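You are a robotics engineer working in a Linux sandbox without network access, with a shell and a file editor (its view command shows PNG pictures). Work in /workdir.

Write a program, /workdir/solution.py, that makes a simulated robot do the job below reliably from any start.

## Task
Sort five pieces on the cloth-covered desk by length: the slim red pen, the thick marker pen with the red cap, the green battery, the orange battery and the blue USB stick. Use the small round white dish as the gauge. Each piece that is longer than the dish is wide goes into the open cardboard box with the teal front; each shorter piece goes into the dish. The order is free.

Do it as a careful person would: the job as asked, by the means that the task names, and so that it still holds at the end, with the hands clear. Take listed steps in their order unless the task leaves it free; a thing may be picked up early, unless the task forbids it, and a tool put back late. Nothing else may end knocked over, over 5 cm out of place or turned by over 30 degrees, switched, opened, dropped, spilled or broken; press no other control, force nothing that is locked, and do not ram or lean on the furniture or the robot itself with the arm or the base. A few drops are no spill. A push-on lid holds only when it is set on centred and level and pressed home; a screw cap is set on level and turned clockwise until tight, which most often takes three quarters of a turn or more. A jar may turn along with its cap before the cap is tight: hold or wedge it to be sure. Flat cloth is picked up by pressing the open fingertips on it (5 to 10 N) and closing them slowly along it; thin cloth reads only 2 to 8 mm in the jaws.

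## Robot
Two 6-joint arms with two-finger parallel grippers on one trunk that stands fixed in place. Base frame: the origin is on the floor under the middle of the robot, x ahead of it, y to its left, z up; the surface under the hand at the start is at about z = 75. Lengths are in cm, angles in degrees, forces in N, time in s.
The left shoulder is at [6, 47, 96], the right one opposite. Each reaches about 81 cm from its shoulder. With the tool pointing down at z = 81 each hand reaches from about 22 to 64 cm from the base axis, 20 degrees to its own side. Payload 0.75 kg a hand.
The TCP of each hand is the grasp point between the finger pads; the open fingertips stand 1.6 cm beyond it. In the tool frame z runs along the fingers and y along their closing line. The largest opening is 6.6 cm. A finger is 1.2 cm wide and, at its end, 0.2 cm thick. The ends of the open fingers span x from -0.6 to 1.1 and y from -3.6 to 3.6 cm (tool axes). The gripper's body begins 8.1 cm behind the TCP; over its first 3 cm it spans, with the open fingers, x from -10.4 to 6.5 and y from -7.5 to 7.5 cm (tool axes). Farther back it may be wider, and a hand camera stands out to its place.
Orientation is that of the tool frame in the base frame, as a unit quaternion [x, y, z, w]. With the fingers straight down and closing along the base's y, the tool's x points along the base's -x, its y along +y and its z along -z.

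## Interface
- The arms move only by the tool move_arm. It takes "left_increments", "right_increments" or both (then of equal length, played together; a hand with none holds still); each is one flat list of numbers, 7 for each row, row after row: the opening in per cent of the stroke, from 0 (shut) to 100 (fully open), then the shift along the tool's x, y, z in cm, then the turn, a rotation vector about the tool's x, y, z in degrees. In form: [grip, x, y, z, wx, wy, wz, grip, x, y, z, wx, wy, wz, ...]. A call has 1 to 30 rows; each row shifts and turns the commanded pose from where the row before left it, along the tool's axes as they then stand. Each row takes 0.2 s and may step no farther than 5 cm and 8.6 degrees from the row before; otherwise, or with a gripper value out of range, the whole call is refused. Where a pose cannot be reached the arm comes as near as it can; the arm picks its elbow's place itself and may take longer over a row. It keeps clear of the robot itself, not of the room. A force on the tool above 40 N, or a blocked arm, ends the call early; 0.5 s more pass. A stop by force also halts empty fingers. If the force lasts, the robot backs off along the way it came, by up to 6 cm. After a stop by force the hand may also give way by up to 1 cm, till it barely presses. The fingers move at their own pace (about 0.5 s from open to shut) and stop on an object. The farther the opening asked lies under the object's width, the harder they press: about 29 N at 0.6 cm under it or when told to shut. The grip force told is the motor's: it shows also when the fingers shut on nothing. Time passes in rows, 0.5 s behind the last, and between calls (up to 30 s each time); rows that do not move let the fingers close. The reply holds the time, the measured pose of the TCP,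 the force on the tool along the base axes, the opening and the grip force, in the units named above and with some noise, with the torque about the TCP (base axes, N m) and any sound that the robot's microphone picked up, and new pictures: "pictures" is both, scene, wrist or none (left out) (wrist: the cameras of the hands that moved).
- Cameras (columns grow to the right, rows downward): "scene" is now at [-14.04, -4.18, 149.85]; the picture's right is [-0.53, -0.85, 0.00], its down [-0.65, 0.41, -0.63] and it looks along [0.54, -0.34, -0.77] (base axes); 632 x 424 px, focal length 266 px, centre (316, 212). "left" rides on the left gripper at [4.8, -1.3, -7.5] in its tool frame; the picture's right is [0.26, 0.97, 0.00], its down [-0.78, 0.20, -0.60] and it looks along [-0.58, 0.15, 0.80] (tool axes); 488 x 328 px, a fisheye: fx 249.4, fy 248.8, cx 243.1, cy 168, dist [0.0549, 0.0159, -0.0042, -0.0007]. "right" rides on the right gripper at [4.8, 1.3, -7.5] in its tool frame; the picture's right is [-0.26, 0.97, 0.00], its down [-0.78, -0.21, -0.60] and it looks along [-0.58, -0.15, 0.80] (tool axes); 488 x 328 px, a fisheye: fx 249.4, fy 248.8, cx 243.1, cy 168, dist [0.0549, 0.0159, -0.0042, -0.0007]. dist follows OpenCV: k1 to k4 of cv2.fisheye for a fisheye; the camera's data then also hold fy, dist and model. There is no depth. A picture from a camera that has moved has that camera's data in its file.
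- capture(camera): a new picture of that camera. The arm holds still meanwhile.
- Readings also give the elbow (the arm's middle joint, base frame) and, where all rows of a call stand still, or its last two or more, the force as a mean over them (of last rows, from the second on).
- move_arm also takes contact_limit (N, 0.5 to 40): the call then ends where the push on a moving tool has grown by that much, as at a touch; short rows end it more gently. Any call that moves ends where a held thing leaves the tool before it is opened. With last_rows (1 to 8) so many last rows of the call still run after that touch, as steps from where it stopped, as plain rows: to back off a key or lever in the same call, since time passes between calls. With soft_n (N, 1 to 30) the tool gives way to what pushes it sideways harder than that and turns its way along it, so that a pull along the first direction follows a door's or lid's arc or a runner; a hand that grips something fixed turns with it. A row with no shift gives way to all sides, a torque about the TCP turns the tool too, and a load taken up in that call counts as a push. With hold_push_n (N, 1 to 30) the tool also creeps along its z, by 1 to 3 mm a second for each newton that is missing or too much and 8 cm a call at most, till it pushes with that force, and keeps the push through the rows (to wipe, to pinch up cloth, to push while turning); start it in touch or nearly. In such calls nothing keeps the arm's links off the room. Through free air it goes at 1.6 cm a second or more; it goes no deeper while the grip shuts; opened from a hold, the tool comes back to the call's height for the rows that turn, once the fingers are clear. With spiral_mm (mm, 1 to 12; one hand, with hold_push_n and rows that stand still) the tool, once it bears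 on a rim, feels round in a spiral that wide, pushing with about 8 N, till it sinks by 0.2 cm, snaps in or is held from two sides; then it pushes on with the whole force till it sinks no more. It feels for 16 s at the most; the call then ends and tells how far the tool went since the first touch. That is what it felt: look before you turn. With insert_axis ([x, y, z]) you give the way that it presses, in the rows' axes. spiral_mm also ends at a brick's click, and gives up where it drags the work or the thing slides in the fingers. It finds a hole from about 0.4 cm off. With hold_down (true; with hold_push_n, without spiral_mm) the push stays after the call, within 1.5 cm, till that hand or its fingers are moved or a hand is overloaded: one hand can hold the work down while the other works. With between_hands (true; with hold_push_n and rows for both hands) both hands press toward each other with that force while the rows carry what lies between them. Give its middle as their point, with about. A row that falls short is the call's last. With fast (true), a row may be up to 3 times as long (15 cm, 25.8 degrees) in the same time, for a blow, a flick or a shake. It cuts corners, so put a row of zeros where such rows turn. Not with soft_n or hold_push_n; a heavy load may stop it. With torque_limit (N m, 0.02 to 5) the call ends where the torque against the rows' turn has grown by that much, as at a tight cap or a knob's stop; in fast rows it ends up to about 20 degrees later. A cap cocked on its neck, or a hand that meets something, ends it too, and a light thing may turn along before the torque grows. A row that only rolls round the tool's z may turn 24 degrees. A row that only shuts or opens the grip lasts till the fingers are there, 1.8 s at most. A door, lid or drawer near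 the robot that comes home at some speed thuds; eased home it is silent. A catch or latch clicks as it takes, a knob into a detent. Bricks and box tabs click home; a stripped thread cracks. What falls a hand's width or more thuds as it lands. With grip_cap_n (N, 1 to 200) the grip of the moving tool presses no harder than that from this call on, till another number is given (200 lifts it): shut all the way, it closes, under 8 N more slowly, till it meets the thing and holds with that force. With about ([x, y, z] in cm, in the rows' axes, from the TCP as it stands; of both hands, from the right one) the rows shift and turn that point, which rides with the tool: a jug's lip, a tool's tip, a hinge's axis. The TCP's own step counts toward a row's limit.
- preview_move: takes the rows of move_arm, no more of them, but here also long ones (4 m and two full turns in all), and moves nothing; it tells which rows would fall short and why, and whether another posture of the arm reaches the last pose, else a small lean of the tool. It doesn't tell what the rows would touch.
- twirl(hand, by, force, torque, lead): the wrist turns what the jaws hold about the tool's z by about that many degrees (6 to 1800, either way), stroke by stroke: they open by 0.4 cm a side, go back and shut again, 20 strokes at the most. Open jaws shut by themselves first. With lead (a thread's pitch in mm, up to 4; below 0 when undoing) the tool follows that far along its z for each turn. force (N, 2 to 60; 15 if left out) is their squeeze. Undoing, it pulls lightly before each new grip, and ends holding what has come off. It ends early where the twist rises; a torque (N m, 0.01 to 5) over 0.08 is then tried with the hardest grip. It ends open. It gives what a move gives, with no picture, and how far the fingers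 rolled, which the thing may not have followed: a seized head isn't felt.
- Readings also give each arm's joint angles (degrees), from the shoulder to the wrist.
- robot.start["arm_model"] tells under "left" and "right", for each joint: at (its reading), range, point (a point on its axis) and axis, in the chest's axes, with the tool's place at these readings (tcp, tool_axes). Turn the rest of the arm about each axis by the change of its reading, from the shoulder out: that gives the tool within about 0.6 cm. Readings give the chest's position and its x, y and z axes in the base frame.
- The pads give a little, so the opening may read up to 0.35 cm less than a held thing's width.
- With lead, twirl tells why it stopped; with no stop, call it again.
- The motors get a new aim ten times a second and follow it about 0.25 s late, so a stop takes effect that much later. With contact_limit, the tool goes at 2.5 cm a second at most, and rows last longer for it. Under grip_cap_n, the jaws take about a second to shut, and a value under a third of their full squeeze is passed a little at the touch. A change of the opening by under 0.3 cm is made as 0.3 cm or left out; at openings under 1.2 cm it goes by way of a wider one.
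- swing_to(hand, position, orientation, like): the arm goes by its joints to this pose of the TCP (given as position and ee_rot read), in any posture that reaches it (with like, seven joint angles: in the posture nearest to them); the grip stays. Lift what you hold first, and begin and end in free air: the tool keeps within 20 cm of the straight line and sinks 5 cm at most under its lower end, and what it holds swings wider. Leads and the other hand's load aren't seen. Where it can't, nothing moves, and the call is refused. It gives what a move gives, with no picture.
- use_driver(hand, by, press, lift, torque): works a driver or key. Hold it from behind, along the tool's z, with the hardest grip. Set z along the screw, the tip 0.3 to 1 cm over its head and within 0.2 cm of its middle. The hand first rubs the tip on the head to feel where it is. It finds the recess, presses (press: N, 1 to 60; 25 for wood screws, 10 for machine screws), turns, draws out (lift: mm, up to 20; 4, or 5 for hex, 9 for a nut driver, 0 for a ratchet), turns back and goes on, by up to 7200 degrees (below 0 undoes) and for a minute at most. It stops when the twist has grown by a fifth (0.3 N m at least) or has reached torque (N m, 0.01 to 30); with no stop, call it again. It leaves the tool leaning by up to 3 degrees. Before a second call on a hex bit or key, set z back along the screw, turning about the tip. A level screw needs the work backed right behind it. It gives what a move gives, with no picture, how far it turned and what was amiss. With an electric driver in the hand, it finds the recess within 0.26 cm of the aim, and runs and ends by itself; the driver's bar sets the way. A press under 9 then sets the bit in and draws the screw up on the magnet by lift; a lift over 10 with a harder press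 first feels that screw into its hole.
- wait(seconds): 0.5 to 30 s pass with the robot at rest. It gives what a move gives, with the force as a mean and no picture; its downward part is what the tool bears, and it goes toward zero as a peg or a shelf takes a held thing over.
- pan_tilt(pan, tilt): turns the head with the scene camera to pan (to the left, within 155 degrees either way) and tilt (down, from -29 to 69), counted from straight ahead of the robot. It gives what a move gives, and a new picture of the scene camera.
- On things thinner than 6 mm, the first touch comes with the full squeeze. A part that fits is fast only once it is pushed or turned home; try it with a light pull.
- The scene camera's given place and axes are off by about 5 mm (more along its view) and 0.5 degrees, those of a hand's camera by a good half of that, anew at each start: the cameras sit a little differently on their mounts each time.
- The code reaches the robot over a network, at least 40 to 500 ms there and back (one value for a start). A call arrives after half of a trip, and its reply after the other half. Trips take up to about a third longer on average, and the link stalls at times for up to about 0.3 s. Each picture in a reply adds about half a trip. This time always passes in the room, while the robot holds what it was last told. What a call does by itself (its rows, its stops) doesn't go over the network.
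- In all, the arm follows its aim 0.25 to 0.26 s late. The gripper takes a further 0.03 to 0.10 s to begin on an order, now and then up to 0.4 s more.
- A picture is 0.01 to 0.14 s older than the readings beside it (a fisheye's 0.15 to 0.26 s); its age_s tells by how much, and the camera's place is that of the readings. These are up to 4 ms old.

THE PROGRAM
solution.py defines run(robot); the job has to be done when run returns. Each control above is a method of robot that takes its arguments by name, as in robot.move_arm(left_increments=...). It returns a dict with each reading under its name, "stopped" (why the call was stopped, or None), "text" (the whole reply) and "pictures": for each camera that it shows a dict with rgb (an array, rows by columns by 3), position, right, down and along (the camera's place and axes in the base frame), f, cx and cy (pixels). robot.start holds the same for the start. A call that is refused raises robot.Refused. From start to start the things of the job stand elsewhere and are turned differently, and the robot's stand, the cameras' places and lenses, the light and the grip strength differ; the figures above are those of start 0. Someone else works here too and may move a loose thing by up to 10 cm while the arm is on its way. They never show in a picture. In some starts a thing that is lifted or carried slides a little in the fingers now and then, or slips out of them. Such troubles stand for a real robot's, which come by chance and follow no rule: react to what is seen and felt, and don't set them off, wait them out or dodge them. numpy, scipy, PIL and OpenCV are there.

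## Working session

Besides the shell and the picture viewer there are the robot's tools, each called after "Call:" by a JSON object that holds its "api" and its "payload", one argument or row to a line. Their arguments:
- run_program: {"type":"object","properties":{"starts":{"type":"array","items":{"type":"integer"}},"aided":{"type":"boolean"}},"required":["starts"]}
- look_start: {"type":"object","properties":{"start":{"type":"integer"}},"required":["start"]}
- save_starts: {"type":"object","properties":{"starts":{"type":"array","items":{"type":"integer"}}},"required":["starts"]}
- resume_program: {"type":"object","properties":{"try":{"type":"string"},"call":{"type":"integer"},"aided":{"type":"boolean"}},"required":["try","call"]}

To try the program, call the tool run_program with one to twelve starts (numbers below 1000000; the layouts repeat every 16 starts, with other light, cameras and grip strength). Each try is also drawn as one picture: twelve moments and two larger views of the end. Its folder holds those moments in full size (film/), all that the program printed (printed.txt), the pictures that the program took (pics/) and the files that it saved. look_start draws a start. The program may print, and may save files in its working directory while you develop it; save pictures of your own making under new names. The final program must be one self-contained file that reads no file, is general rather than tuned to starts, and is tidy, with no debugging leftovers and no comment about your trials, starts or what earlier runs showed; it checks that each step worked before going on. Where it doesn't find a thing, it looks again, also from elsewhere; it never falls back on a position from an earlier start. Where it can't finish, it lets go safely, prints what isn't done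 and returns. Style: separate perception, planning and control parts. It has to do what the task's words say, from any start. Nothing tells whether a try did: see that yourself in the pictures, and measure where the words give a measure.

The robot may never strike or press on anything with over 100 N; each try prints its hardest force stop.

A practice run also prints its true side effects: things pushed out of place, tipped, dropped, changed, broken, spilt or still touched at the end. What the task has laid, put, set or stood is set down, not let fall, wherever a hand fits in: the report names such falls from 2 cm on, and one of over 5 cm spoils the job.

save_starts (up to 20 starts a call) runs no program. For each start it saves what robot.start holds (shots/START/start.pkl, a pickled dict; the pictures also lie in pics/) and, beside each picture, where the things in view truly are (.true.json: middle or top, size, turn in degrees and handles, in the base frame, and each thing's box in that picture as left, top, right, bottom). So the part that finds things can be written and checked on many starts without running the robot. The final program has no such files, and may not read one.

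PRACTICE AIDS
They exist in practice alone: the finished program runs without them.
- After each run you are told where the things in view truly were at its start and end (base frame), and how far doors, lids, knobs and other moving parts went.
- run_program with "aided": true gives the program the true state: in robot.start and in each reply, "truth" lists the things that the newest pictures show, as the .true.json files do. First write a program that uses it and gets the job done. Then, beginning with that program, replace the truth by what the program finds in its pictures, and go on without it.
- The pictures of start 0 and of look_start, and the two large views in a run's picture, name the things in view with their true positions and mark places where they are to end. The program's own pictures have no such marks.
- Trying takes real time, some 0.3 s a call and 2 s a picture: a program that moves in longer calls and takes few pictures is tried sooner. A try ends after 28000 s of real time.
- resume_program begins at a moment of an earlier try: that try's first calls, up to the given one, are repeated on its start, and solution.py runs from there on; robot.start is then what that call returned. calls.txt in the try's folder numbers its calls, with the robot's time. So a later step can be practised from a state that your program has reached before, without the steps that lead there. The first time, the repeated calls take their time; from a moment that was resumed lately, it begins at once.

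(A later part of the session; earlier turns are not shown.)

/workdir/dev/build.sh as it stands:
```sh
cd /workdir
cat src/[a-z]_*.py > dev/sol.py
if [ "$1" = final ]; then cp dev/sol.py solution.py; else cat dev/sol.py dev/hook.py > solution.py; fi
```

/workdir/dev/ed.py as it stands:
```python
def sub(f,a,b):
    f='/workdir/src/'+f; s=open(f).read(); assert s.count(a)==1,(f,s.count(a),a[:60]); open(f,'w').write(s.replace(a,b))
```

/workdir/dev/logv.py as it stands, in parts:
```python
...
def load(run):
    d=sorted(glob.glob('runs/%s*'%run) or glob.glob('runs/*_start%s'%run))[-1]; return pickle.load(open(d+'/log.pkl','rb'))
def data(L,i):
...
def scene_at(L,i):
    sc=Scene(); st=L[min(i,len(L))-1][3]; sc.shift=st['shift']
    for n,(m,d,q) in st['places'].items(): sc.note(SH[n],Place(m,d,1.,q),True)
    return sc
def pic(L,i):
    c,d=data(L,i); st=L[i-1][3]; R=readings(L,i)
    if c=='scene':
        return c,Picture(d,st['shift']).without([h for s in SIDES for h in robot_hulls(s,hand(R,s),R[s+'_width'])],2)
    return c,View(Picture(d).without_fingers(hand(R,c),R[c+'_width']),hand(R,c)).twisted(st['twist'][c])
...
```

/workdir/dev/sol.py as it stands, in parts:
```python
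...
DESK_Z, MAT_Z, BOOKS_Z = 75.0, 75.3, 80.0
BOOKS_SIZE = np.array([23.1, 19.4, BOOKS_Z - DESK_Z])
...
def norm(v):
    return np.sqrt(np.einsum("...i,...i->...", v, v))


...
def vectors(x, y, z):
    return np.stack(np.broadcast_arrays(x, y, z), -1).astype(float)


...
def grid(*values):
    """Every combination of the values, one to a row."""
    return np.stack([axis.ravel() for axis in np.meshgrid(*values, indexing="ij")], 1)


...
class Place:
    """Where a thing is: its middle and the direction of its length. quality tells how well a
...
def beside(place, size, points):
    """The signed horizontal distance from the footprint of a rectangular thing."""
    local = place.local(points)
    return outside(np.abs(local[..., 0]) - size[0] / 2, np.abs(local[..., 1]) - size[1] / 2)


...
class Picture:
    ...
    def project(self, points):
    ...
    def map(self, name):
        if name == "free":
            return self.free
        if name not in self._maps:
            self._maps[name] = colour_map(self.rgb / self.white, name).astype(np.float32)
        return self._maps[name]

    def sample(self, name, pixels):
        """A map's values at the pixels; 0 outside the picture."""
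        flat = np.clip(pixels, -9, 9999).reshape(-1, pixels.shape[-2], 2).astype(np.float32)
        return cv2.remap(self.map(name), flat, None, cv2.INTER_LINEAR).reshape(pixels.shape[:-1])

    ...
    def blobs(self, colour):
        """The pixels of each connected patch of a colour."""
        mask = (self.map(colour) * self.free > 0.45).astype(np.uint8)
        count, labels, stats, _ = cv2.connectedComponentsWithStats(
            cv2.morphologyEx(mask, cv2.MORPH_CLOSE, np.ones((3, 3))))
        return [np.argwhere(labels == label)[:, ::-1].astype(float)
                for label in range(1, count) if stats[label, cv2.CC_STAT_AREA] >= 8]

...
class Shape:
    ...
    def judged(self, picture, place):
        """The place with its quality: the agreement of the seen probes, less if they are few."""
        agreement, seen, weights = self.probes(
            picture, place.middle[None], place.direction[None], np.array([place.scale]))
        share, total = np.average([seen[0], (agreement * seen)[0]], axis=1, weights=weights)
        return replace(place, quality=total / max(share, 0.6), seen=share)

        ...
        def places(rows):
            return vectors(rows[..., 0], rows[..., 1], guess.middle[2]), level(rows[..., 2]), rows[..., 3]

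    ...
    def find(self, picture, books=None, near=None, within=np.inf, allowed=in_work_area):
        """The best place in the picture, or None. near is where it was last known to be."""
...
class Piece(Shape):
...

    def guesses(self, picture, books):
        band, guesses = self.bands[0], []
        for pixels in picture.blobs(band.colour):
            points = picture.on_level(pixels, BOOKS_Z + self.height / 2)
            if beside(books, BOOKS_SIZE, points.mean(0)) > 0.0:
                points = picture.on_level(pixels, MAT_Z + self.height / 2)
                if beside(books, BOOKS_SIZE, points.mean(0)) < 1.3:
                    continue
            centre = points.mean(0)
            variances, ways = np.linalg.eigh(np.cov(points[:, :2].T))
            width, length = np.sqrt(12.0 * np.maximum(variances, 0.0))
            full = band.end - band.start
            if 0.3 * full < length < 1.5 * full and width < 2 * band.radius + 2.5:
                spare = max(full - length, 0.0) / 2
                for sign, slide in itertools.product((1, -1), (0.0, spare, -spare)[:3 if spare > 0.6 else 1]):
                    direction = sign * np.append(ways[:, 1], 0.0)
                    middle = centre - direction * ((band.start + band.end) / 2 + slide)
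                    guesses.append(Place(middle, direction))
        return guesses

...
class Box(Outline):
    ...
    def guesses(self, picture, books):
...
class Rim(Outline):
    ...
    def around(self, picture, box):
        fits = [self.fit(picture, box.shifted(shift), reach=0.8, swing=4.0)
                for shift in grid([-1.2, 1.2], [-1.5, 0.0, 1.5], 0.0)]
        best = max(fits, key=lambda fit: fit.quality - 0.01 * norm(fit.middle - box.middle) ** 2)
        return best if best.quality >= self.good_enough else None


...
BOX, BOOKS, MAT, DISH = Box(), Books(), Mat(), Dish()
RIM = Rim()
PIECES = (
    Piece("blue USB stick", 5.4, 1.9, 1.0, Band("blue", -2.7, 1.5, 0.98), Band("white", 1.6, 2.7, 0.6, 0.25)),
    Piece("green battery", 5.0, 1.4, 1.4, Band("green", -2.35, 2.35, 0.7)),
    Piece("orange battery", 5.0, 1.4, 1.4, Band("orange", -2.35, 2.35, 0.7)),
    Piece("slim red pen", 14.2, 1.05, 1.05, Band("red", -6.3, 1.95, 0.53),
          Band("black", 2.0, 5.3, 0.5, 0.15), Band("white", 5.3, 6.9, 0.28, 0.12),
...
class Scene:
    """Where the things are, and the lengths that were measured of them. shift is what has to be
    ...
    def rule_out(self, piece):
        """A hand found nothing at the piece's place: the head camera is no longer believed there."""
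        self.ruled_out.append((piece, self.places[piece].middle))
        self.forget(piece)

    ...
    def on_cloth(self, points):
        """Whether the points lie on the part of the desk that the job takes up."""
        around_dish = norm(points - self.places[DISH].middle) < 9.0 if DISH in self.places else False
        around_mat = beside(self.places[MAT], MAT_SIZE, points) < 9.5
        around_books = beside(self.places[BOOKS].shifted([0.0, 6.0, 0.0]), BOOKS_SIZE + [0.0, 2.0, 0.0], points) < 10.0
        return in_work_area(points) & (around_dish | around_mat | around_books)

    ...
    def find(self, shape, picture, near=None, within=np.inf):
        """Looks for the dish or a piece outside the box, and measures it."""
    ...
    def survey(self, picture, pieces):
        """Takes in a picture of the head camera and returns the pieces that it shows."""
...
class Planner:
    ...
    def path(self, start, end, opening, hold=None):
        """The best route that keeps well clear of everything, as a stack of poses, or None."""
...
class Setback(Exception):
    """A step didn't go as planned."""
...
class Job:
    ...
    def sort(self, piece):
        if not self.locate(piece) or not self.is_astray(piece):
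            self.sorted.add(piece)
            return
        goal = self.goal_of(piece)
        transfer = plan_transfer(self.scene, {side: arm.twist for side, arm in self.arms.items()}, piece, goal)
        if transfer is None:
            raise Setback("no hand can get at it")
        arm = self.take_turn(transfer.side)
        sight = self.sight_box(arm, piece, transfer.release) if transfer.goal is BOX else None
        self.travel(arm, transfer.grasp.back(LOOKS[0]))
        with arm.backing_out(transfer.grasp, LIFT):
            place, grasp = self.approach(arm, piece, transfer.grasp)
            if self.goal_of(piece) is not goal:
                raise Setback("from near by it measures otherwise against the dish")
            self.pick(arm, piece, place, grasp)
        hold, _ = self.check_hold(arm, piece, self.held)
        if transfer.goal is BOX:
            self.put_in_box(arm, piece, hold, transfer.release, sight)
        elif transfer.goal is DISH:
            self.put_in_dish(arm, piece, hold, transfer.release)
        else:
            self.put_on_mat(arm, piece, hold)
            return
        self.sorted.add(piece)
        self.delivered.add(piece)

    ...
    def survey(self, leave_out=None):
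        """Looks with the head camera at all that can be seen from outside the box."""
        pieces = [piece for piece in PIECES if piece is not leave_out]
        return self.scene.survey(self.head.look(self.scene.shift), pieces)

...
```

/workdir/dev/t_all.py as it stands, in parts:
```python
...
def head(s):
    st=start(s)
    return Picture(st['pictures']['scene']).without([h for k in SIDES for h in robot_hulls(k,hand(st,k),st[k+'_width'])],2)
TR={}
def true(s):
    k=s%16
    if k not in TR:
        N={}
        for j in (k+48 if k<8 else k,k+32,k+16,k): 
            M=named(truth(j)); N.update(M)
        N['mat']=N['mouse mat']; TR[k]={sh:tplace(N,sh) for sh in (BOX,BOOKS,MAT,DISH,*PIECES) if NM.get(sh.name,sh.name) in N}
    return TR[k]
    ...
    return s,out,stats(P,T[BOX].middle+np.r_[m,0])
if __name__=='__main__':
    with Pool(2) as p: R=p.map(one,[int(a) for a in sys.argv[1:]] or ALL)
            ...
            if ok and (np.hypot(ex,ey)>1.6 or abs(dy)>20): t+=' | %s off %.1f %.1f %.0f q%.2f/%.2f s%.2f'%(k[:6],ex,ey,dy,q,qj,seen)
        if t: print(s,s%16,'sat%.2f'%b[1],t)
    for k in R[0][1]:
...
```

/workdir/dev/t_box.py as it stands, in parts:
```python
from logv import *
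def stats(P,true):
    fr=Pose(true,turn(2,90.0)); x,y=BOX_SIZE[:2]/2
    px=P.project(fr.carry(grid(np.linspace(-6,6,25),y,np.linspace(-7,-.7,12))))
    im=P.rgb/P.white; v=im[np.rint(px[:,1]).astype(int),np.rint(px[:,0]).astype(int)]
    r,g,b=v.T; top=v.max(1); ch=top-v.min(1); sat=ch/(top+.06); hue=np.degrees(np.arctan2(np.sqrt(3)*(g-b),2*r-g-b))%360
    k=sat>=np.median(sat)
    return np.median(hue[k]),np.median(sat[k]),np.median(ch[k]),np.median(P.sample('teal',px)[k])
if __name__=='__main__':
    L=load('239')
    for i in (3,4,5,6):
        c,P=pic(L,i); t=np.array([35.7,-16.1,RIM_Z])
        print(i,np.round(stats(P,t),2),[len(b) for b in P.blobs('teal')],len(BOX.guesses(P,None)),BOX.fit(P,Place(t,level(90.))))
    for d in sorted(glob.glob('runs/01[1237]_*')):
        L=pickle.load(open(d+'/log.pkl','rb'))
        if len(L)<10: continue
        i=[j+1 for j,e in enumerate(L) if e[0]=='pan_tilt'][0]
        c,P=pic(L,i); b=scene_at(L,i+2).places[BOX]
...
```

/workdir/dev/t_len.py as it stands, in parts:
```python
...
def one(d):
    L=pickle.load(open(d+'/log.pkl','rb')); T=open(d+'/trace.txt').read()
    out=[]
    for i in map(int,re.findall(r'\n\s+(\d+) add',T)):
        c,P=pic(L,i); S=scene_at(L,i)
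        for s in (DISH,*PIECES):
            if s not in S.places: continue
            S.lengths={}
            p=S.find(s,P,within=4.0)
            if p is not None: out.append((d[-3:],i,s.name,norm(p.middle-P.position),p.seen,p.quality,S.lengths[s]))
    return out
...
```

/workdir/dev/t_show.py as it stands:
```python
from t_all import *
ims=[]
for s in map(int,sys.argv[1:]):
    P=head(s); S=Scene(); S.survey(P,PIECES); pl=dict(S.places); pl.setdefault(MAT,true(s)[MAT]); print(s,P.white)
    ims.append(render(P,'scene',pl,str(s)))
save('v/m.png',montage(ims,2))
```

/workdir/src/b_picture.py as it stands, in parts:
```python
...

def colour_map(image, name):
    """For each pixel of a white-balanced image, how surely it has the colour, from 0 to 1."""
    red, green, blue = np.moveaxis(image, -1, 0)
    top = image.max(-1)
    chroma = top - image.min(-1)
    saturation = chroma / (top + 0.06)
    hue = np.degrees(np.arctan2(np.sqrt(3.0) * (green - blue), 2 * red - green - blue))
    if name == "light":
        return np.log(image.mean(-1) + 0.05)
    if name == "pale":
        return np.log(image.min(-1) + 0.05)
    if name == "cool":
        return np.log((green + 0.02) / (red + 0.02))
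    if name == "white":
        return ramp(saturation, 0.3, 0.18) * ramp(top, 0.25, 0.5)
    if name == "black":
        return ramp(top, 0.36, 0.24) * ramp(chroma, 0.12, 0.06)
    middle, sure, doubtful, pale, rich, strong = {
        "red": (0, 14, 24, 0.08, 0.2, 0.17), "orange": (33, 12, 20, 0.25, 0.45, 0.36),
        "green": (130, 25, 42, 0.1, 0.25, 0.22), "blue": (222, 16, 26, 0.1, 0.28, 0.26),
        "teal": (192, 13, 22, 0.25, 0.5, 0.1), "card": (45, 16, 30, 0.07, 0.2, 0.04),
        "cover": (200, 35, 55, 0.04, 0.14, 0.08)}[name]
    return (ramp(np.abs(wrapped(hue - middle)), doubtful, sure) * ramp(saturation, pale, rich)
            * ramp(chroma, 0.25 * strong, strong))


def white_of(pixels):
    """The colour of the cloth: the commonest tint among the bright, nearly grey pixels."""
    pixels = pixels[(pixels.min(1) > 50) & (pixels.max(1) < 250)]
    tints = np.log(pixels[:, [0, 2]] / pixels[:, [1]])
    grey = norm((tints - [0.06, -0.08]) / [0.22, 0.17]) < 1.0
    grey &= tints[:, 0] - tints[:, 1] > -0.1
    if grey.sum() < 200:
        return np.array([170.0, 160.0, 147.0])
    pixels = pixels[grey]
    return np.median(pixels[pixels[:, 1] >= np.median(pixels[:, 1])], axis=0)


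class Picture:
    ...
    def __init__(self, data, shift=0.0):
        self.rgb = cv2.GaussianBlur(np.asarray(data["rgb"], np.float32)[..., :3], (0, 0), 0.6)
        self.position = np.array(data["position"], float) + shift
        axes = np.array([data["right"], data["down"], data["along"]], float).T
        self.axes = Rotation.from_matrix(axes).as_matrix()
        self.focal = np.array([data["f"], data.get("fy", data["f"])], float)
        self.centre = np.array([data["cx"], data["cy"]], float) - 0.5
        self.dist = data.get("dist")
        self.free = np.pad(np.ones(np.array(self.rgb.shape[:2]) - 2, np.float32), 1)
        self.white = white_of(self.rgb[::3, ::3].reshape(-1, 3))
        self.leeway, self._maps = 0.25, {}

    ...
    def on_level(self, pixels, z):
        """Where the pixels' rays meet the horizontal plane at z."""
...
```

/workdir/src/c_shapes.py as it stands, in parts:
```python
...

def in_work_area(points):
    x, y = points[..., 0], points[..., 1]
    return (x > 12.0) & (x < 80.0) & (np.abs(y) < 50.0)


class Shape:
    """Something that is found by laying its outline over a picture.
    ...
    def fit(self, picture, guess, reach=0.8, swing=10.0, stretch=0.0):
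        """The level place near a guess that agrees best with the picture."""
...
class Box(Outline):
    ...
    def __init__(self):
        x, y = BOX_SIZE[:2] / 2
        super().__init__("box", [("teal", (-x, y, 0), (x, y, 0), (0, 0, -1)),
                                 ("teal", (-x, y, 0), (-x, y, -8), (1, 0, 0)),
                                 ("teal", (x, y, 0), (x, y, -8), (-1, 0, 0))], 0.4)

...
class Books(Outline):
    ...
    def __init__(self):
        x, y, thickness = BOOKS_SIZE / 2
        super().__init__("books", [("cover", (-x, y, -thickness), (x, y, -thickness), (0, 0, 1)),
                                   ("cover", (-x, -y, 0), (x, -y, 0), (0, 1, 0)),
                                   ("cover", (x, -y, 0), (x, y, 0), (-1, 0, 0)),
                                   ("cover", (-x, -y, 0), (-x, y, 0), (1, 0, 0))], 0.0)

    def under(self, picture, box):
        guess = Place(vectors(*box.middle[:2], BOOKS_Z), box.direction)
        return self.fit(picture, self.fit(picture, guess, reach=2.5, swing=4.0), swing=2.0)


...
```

```bash
cd /workdir; cp -r src dev/src_015; python - <<'EOF'
import sys; sys.path.insert(0,'dev')
from ed import sub
sub('c_shapes.py','''def in_work_area(points):
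    x, y = points[..., 0], points[..., 1]
    return (x > 12.0) & (x < 80.0) & (np.abs(y) < 50.0)


''','')
sub('b_picture.py','''def colour_map(image, name):''','''def in_work_area(points):
    x, y = points[..., 0], points[..., 1]
    return (x > 12.0) & (x < 80.0) & (np.abs(y) < 50.0)


def colour_map(image, name):''')
sub('b_picture.py','''    grey = norm((tints - [0.06, -0.08]) / [0.22, 0.17]) < 1.0
    grey &= tints[:, 0] - tints[:, 1] > -0.1
    if grey.sum() < 200:
        return np.array([170.0, 160.0, 147.0])
    pixels = pixels[grey]
    return np.median(pixels[pixels[:, 1] >= np.median(pixels[:, 1])], axis=0)
''','''    white = np.array([170.0, 160.0, 147.0])
    for spread in ([0.22, 0.17], [0.12, 0.12], [0.1, 0.1]):
        near = norm((tints - np.log(white[[0, 2]] / white[1])) / spread) < 1.0
        grey = pixels[near & (tints[:, 0] - tints[:, 1] > -0.1)]
        if len(grey) > 100:
            white = np.median(grey[grey[:, 1] >= np.median(grey[:, 1])], axis=0)
    return white
''')
sub('b_picture.py','''        self.white = white_of(self.rgb[::3, ::3].reshape(-1, 3))
''','''        pixels = grid(*(np.arange(0, size, 3) for size in self.rgb.shape[1::-1]))
        columns, rows = pixels[in_work_area(self.on_level(pixels, DESK_Z))].T
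        self.white = white_of(self.rgb[rows, columns])
''')
sub('b_picture.py','"teal": (192, 13, 22, 0.25, 0.5, 0.1)','"teal": (194, 13, 22, 0.2, 0.42, 0.1)')
sub('c_shapes.py','''("teal", (x, y, 0), (x, y, -8), (-1, 0, 0))], 0.4)''','''("teal", (x, y, 0), (x, y, -8), (-1, 0, 0))], 0.32)''')
sub('c_shapes.py','''(-x, y, 0), (1, 0, 0))], 0.0)''','''(-x, y, 0), (1, 0, 0))], 0.28)''')
sub('c_shapes.py','''        guess = Place(vectors(*box.middle[:2], BOOKS_Z), box.direction)
        return self.fit(picture, self.fit(picture, guess, reach=2.5, swing=4.0), swing=2.0)
''','''        """The books around the box's foot. Where their edges are faint, they are taken to be centred on it."""
        guess = Place(vectors(*box.middle[:2], BOOKS_Z), box.direction)
        place = self.fit(picture, self.fit(picture, guess, reach=2.5, swing=4.0), swing=2.0)
        return place if place.quality >= self.good_enough else guess
''')
EOF
sh dev/build.sh; python dev/t_white.py | cut -c1-100; sed -i 's/        if t: print(s,s%16/        if t and (s%16 not in (9,13) or o["box"][0]): print(s,s%16/' dev/t_all.py; python dev/t_all.py
```

```text
scene 196
[[ -0.01  -0.28  99.82  -0.02  -0.01   0.86]
 [  0.03  -0.22 124.49  -0.02  -0.01   0.95]
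 [  0.09  -0.14 160.18  -0.01   0.01   1.02]
 [  0.16  -0.07 202.14  -0.     0.02   1.08]
 [  0.22   0.04 233.21   0.     0.03   1.1 ]]
0
[]
left 196
[[  0.    -0.27  92.97  -0.02  -0.03   0.83]
 [  0.03  -0.22 124.05  -0.02  -0.01   0.9 ]
 [  0.1   -0.14 161.89  -0.01   0.01   1.02]
 [  0.17  -0.07 208.2    0.01   0.03   1.18]
 [  0.2   -0.04 233.64   0.02   0.04   1.23]]
0
[]
right 196
[[ -0.06  -0.23 123.41  -0.07  -0.11   0.72]
 [ -0.04  -0.2  139.32  -0.02  -0.06   0.78]
 [  0.09  -0.14 184.15  -0.     0.     0.95]
 [  0.15  -0.05 240.17   0.1    0.02   1.18]
 [  0.26  -0.02 254.31   0.12   0.03   1.22]]
10
[[  5.     0.    -0.02 210.45   0.1   -0.11   0.86]
 [ 16.    -0.06  -0.02 139.79   0.1   -0.07   1.19]
 [ 32.     0.04  -0.09 129.17   0.06  -0.05   1.22]
 [ 53.     0.    -0.12 254.31   0.12  -0.06   0.8 ]
 [320.    -0.04  -0.07 146.83   0.11  -0.06   1.11]
 [325.     0.06  -0.19 239.88   0.1   -0.03   0.78]
 [333.     0.04  -0.11 244.56   0.06  -0.05   0.72]
 [336.    -0.05  -0.03 140.01   0.11  -0.06   1.22]]
51 3 sat0.50  | slim r off 0.8 4.3 -180 q0.84/0.80 s1.00
335 15 sat0.54  | books off -1.7 0.2 -2 q0.45/0.43 s1.00
428 12 sat0.61  | thick  off 0.1 -7.7 66 q0.57/0.81 s0.99
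box              n173 e [-0.29  0.07] sd [0.22 0.23] dy sd 1.3 q[0.43 0.73 0.85 0.94] len[0. 0. 0. 0. 0.]
books            n173 e [ 0.11 -0.01] sd [0.48 0.15] dy sd 0.8 q[0.37 0.39 0.5  0.7 ] len[0. 0. 0. 0. 0.]
mat              n173 e [-0.13 -0.08] sd [0.2  0.08] dy sd 0.5 q[0.64 0.68 0.77 0.91] len[0. 0. 0. 0. 0.]
dish             n173 e [0.06 0.06] sd [0.29 0.2 ] dy sd 0.0 q[0.58 0.61 0.65 0.71] len[ 9.82 10.32 10.84 11.43 11.59]
blue USB stick   n173 e [0.04 0.01] sd [0.1  0.11] dy sd 1.9 q[0.74 0.83 0.89 0.95] len[5.24 5.29 5.55 5.84 6.01]
green battery    n173 e [0.05 0.06] sd [0.12 0.12] dy sd 2.5 q[0.91 0.92 0.94 0.96] len[4.64 4.68 5.04 5.36 5.48]
orange battery   n173 e [ 0.09 -0.01] sd [0.14 0.08] dy sd 3.3 q[0.82 0.84 0.87 0.92] len[4.15 4.34 4.8  5.2  5.59]
slim red pen     n173 e [0.05 0.02] sd [0.23 0.36] dy sd 1.2 q[0.64 0.71 0.8  0.87] len[12.17 12.56 13.97 15.04 15.8 ]
thick marker pen n160 e [-0.12 -0.04] sd [0.19 0.64] dy sd 5.3 q[0.57 0.77 0.81 0.86] len[13.   13.02 13.29 13.64 15.89]
teal sat [0.33 0.41 0.44 0.48 0.55 0.65] hue [190.75 191.71 196.01 198.74 198.95]
```

```bash
cd /workdir; python dev/t_show.py 428 335; python - <<'EOF'
import sys; sys.path.insert(0,'dev')
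from t_all import *
P=head(428); S=Scene(); S.survey(P,PIECES); M=PIECES[4]
print(true(428)[M].middle, S.places[BOOKS].middle)
for px in P.blobs('red'):
    pts=P.on_level(px,MAT_Z+.85)
    if S.on_cloth(pts.mean(0)): print(len(px),pts.mean(0),np.sqrt(12*np.linalg.eigvalsh(np.cov(pts[:,:2].T))),beside(S.places[BOOKS],BOOKS_SIZE,pts.mean(0)))
for g in M.guesses(P,S.places[BOOKS]):
    if S.on_cloth(g.middle): print(g.middle,g.direction,round(M.judged(P,g).quality,2))
EOF
```

```text
428 [123.67 116.82 108.23]
335 [166.22 152.16 134.9 ]
[ 26.2 -18.1  75.9] [ 40.16 -22.9   80.  ]
388 [ 29.21 -19.97  76.15] [ 5.41 22.85] 1.2785331909843531
14 [ 23.27 -24.92  76.15] [1.   1.78] 7.175769028143257
116 [27.41 -1.2  76.15] [1.45 8.74] 10.547226670857961
[ 27.72 -26.17  76.15] [-0.96  0.27  0.  ] 0.19
[ 28.91 -26.5   76.15] [-0.96  0.27  0.  ] 0.19
[ 26.53 -25.84  76.15] [-0.96  0.27  0.  ] 0.3
[ 20.   -24.01  76.15] [ 0.96 -0.27 -0.  ] 0.25
```

View /workdir/v/m.png

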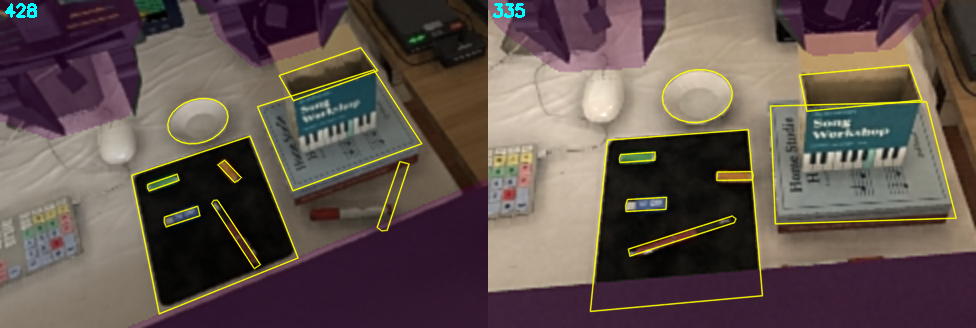

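```bash
cd /workdir; python - <<'EOF'
import sys; sys.path.insert(0,'dev')
from ed import sub
sub('c_shapes.py','''                if beside(books, BOOKS_SIZE, points.mean(0)) < 1.3:
                    continue
''','''                points = points[beside(books, BOOKS_SIZE, points) > 1.3]
            if len(points) < 8:
                continue
''')
sub('c_shapes.py','''    def guesses(self, picture, books):
        band, guesses = self.bands[0], []
''','''    def guesses(self, picture, books):
        """From patches of the first band's colour, leaving out what may be the books' coloured sides."""
        band, guesses = self.bands[0], []
''')
sub('h_job.py','''        if transfer is None:
            raise Setback("no hand can get at it")
''','''        if transfer is None:
            self.scene.rule_out(piece)
            self.delivered.discard(piece)
            raise Setback("no hand can get at it where it was seen")
''')
sub('d_scene.py','''        """A hand found nothing at the piece's place: the head camera is no longer believed there."""''',
'''        """The piece's place has proved wrong or useless: the head camera is no longer believed there."""''')
EOF
sh dev/build.sh; python dev/t_all.py | cut -c1-150
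cat > dev/t_reg.py <<'EOF'
"""old against new detectors on logged pictures: usage t_reg.py <tag>"""
from logv import *
import re
from multiprocessing import Pool
def one(d):
    L=pickle.load(open(d+'/log.pkl','rb')); T=open(d+'/trace.txt').read(); o={}; n=d[-3:]
    if len(L)<10: return o
    def rec(k,p): o[(n,)+k]=None if p is None else (p.middle,p.direction,p.quality)
    for i in map(int,re.findall(r'\n\s+(\d+) add',T)):
        c,P=pic(L,i); S=scene_at(L,i)
        for s in (DISH,*PIECES):
            if s in S.places and P.sample('free',P.project(S.places[s].middle)[None,None])[0,0]>.5: rec(('hand',s.name,i),S.find(s,P,within=4.0))
    for i in map(int,re.findall(r'\n\s+(\d+) around',T)):
        while 'scene' in (L[i-1][2].get('pictures') or {'scene':1}): i-=1
        c,P=pic(L,i); S=scene_at(L,i); rec(('rim','rim',i),RIM.around(P,S.places[BOX]))
    H=[i for i in range(2,len(L)+1) if 'scene' in (L[i-1][2].get('pictures') or {})]
    for i in H[:1]+H[-3:]:
        c,P=pic(L,i); S=Scene(); S.survey(P,PIECES)
        for s in (BOX,BOOKS,MAT,DISH,*PIECES): rec(('head' if i==H[0] else 'late',s.name,i),S.places.get(s))
    return o
if __name__=='__main__':
    with Pool(2) as p: R=p.map(one,sorted(glob.glob('runs/01[1237]_*')))
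    pickle.dump({k:v for o in R for k,v in o.items()},open('v/reg_%s.pkl'%sys.argv[1],'wb'))
EOF
time python dev/t_reg.py new; cp dev/final_015.py dev/sol.py; python dev/t_reg.py old; sh dev/build.sh
cat > dev/t_reg2.py <<'EOF'
import pickle,numpy as np,collections
A,B=(pickle.load(open('v/reg_%s.pkl'%t,'rb')) for t in('old','new'))
G=collections.defaultdict(list)
for k in A: G[k[1:3]].append(k)
for g,ks in sorted(G.items()):
    lost=[k[0]+':%d'%k[3] for k in ks if A[k] and not B.get(k)]; won=[k[0]+':%d'%k[3] for k in ks if B.get(k) and not A[k]]
    both=[k for k in ks if A[k] and B.get(k)]
    mv=[k[0]+':%d'%k[3] for k in both if np.linalg.norm(A[k][0]-B[k][0])>1.2]
    print(g,len(both),'dq %.3f'%np.mean([B[k][2]-A[k][2] for k in both] or [0]),'lost',len(lost),lost[:4],'won',len(won),won[:4],'moved',len(mv),mv[:4])
EOF
python dev/t_reg2.py
```

```text
51 3 sat0.50  | slim r off 0.8 4.3 -180 q0.84/0.80 s1.00
335 15 sat0.54  | books off -1.7 0.2 -2 q0.45/0.43 s1.00
box              n173 e [-0.28  0.07] sd [0.22 0.23] dy sd 1.3 q[0.43 0.73 0.85 0.94] len[0. 0. 0. 0. 0.]
books            n173 e [ 0.11 -0.01] sd [0.48 0.15] dy sd 0.8 q[0.37 0.39 0.5  0.7 ] len[0. 0. 0. 0. 0.]
mat              n173 e [-0.13 -0.08] sd [0.2  0.08] dy sd 0.5 q[0.64 0.68 0.77 0.91] len[0. 0. 0. 0. 0.]
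dish             n173 e [0.06 0.06] sd [0.29 0.2 ] dy sd 0.0 q[0.58 0.61 0.65 0.71] len[ 9.82 10.32 10.84 11.43 11.59]
blue USB stick   n173 e [0.04 0.01] sd [0.1  0.11] dy sd 1.9 q[0.74 0.83 0.89 0.95] len[5.24 5.29 5.55 5.84 6.01]
green battery    n173 e [0.05 0.06] sd [0.12 0.12] dy sd 2.5 q[0.91 0.92 0.94 0.96] len[4.64 4.68 5.04 5.36 5.48]
orange battery   n173 e [ 0.09 -0.01] sd [0.14 0.08] dy sd 3.3 q[0.82 0.84 0.87 0.92] len[4.15 4.34 4.8  5.2  5.59]
slim red pen     n173 e [0.05 0.02] sd [0.23 0.36] dy sd 1.2 q[0.64 0.71 0.8  0.87] len[12.17 12.56 13.97 15.04 15.8 ]
thick marker pen n160 e [-0.13  0.01] sd [0.19 0.21] dy sd 0.8 q[0.76 0.78 0.81 0.86] len[13.   13.02 13.29 13.57 13.87]
teal sat [0.33 0.41 0.44 0.48 0.55 0.65] hue [190.75 191.71 196.01 198.74 198.95]
('hand', 'blue USB stick') 184 dq 0.000 lost 2 ['140:93', '139:93'] won 0 [] moved 1 ['160:86']
('hand', 'dish') 127 dq -0.001 lost 0 [] won 0 [] moved 0 []
('hand', 'green battery') 279 dq -0.002 lost 1 ['142:221'] won 2 ['143:134', '191:133'] moved 0 []
('hand', 'orange battery') 259 dq -0.001 lost 0 [] won 0 [] moved 0 []
('hand', 'slim red pen') 192 dq 0.002 lost 0 [] won 1 ['133:47'] moved 1 ['131:88']
('hand', 'thick marker pen') 165 dq 0.008 lost 4 ['138:185', '160:173', '160:176', '223:200'] won 1 ['145:10'] moved 0 []
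('head', 'blue USB stick') 29 dq 0.018 lost 0 [] won 0 [] moved 0 []
('head', 'books') 29 dq -0.009 lost 0 [] won 0 [] moved 1 ['160:3']
('head', 'box') 29 dq 0.072 lost 0 [] won 0 [] moved 0 []
('head', 'dish') 29 dq 0.000 lost 0 [] won 0 [] moved 0 []
('head', 'green battery') 29 dq 0.003 lost 0 [] won 0 [] moved 0 []
('head', 'mat') 29 dq -0.017 lost 0 [] won 0 [] moved 0 []
('head', 'orange battery') 29 dq 0.001 lost 0 [] won 0 [] moved 0 []
('head', 'slim red pen') 29 dq 0.005 lost 0 [] won 0 [] moved 0 []
('head', 'thick marker pen') 23 dq -0.001 lost 0 [] won 0 [] moved 0 []
('late', 'blue USB stick') 49 dq 0.002 lost 1 ['144:201'] won 11 ['131:176', '131:211', '131:226', '142:214'] moved 0 []
('late', 'books') 87 dq -0.006 lost 0 [] won 0 [] moved 6 ['160:203', '160:229', '160:244', '255:227']
('late', 'box') 87 dq 0.072 lost 0 [] won 0 [] moved 0 []
('late', 'dish') 10 dq 0.008 lost 0 [] won 2 ['223:234', '255:211'] moved 0 []
('late', 'green battery') 65 dq 0.027 lost 0 [] won 1 ['207:211'] moved 0 []
('late', 'mat') 87 dq -0.015 lost 0 [] won 0 [] moved 0 []
('late', 'orange battery') 72 dq 0.023 lost 0 [] won 3 ['131:211', '131:226', '145:177'] moved 0 []
('late', 'slim red pen') 0 dq 0.000 lost 0 [] won 0 [] moved 0 []
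('late', 'thick marker pen') 22 dq -0.003 lost 0 [] won 0 [] moved 0 []
('rim', 'rim') 127 dq -0.005 lost 0 [] won 0 [] moved 0 []
real	2m1.279s
user	3m51.004s
sys	0m2.677s
```

```bash
cd /workdir && ls && wc -l src/*.py && cat dev/build.sh && cat dev/logv.py && cat dev/t_reg.py && cat dev/t_reg2.py
```

```text
dev
pics
runs
shots
solution.py
src
start0
v
  174 src/a_head.py
  155 src/b_picture.py
  299 src/c_shapes.py
  157 src/d_scene.py
  157 src/e_model.py
  316 src/f_plan.py
  177 src/g_control.py
  343 src/h_job.py
 1778 total
cd /workdir
cat src/[a-z]_*.py > dev/sol.py
if [ "$1" = final ]; then cp dev/sol.py solution.py; else cat dev/sol.py dev/hook.py > solution.py; fi
from t_find import *
import glob
SH={s.name:s for s in (BOX,BOOKS,MAT,DISH,*PIECES)}
def load(run):
    d=sorted(glob.glob('runs/%s*'%run) or glob.glob('runs/*_start%s'%run))[-1]; return pickle.load(open(d+'/log.pkl','rb'))
def data(L,i):
    """first picture of call number i (1-based, as in trace)"""
    name,k,r,st=L[i-1]; c,d=list(r['pictures'].items())[0]
    return c,dict(d,rgb=cv2.imdecode(d['rgb'],1))
def readings(L,i):
    R={}
    for e in L[:i]: R.update(e[2])
    return R
def hand(R,s): return Pose(np.array(R[s+'_position']),Rotation.from_quat(R[s+'_ee_rot']).as_matrix())
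def scene_at(L,i):
    sc=Scene(); st=L[min(i,len(L))-1][3]; sc.shift=st['shift']
    for n,(m,d,q) in st['places'].items(): sc.note(SH[n],Place(m,d,1.,q),True)
    return sc
def pic(L,i):
    c,d=data(L,i); st=L[i-1][3]; R=readings(L,i)
    if c=='scene':
        return c,Picture(d,st['shift']).without([h for s in SIDES for h in robot_hulls(s,hand(R,s),R[s+'_width'])],2)
    return c,View(Picture(d).without_fingers(hand(R,c),R[c+'_width']),hand(R,c)).twisted(st['twist'][c])
def outline(sh,p):
    fr=Pose(p.middle,turn(2,heading_of(p.direction)))
    if sh is DISH: return p.middle+5.4*level(np.arange(0,361,15.))
    if isinstance(sh,Piece):
        a=unit(np.cross(p.direction,UP+1e-3))*sh.width/2; b=p.direction*sh.length/2
        K=p.middle+np.array([a+b,b*1.05,b-a,-a-b,a-b,a+b])
    else: K=fr.carry(np.array([(1,1,0),(1,-1,0),(-1,-1,0),(-1,1,0),(1,1,0)])*{'box':BOX_SIZE,'rim':BOX_SIZE,'books':BOOKS_SIZE,'mat':MAT_SIZE}[sh.name]/2)
    return np.concatenate([np.linspace(a,b,8) for a,b in zip(K,K[1:])])
def render(P,c,places,label='',zoom=None):
    im=np.clip(P.rgb*1.15*(0.75+0.25*P.free[...,None])+(1-P.free[...,None])*[25,0,25],0,255).astype(np.uint8); o=np.zeros(2); k=1
    if c=='scene':
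        ctr=P.project(places[MAT].middle+[5,-8,3]) if MAT in places else np.array([316,212]); k=2
        o=np.clip(np.rint(ctr-[122,82]),0,[632-244,424-164]).astype(int); im=cv2.resize(im[o[1]:o[1]+164,o[0]:o[0]+244],None,fx=2,fy=2,interpolation=cv2.INTER_CUBIC)
    im=np.ascontiguousarray(im)
    for sh,p in places.items():
        if p is not None: cv2.polylines(im,[np.int32(np.clip((P.project(outline(sh,p))-o+.5)*k-.5,-2000,2000)*16)],False,(255,255,0),1,cv2.LINE_AA,4)
    cv2.putText(im,label,(4,16),0,.55,(0,255,255),2); return im
if __name__=='__main__':
    L=load(sys.argv[1]); ims=[]
    for i in map(int,sys.argv[2:]):
        while not L[i-1][2].get('pictures'): i-=1
        c,P=pic(L,i); ims.append(render(P,c,scene_at(L,i+1).places,'%d %s'%(i,c)))
    save('v/m.png',montage(ims,3))
"""old against new detectors on logged pictures: usage t_reg.py <tag>"""
from logv import *
import re
from multiprocessing import Pool
def one(d):
    L=pickle.load(open(d+'/log.pkl','rb')); T=open(d+'/trace.txt').read(); o={}; n=d[-3:]
    if len(L)<10: return o
    def rec(k,p): o[(n,)+k]=None if p is None else (p.middle,p.direction,p.quality)
    for i in map(int,re.findall(r'\n\s+(\d+) add',T)):
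        c,P=pic(L,i); S=scene_at(L,i)
        for s in (DISH,*PIECES):
            if s in S.places and P.sample('free',P.project(S.places[s].middle)[None,None])[0,0]>.5: rec(('hand',s.name,i),S.find(s,P,within=4.0))
    for i in map(int,re.findall(r'\n\s+(\d+) around',T)):
        while 'scene' in (L[i-1][2].get('pictures') or {'scene':1}): i-=1
        c,P=pic(L,i); S=scene_at(L,i); rec(('rim','rim',i),RIM.around(P,S.places[BOX]))
    H=[i for i in range(2,len(L)+1) if 'scene' in (L[i-1][2].get('pictures') or {})]
    for i in H[:1]+H[-3:]:
        c,P=pic(L,i); S=Scene(); S.survey(P,PIECES)
        for s in (BOX,BOOKS,MAT,DISH,*PIECES): rec(('head' if i==H[0] else 'late',s.name,i),S.places.get(s))
    return o
if __name__=='__main__':
    with Pool(2) as p: R=p.map(one,sorted(glob.glob('runs/01[1237]_*')))
    pickle.dump({k:v for o in R for k,v in o.items()},open('v/reg_%s.pkl'%sys.argv[1],'wb'))
import pickle,numpy as np,collections
A,B=(pickle.load(open('v/reg_%s.pkl'%t,'rb')) for t in('old','new'))
G=collections.defaultdict(list)
for k in A: G[k[1:3]].append(k)
for g,ks in sorted(G.items()):
    lost=[k[0]+':%d'%k[3] for k in ks if A[k] and not B.get(k)]; won=[k[0]+':%d'%k[3] for k in ks if B.get(k) and not A[k]]
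    both=[k for k in ks if A[k] and B.get(k)]
    mv=[k[0]+':%d'%k[3] for k in both if np.linalg.norm(A[k][0]-B[k][0])>1.2]
    print(g,len(both),'dq %.3f'%np.mean([B[k][2]-A[k][2] for k in both] or [0]),'lost',len(lost),lost[:4],'won',len(won),won[:4],'moved',len(mv),mv[:4])
```

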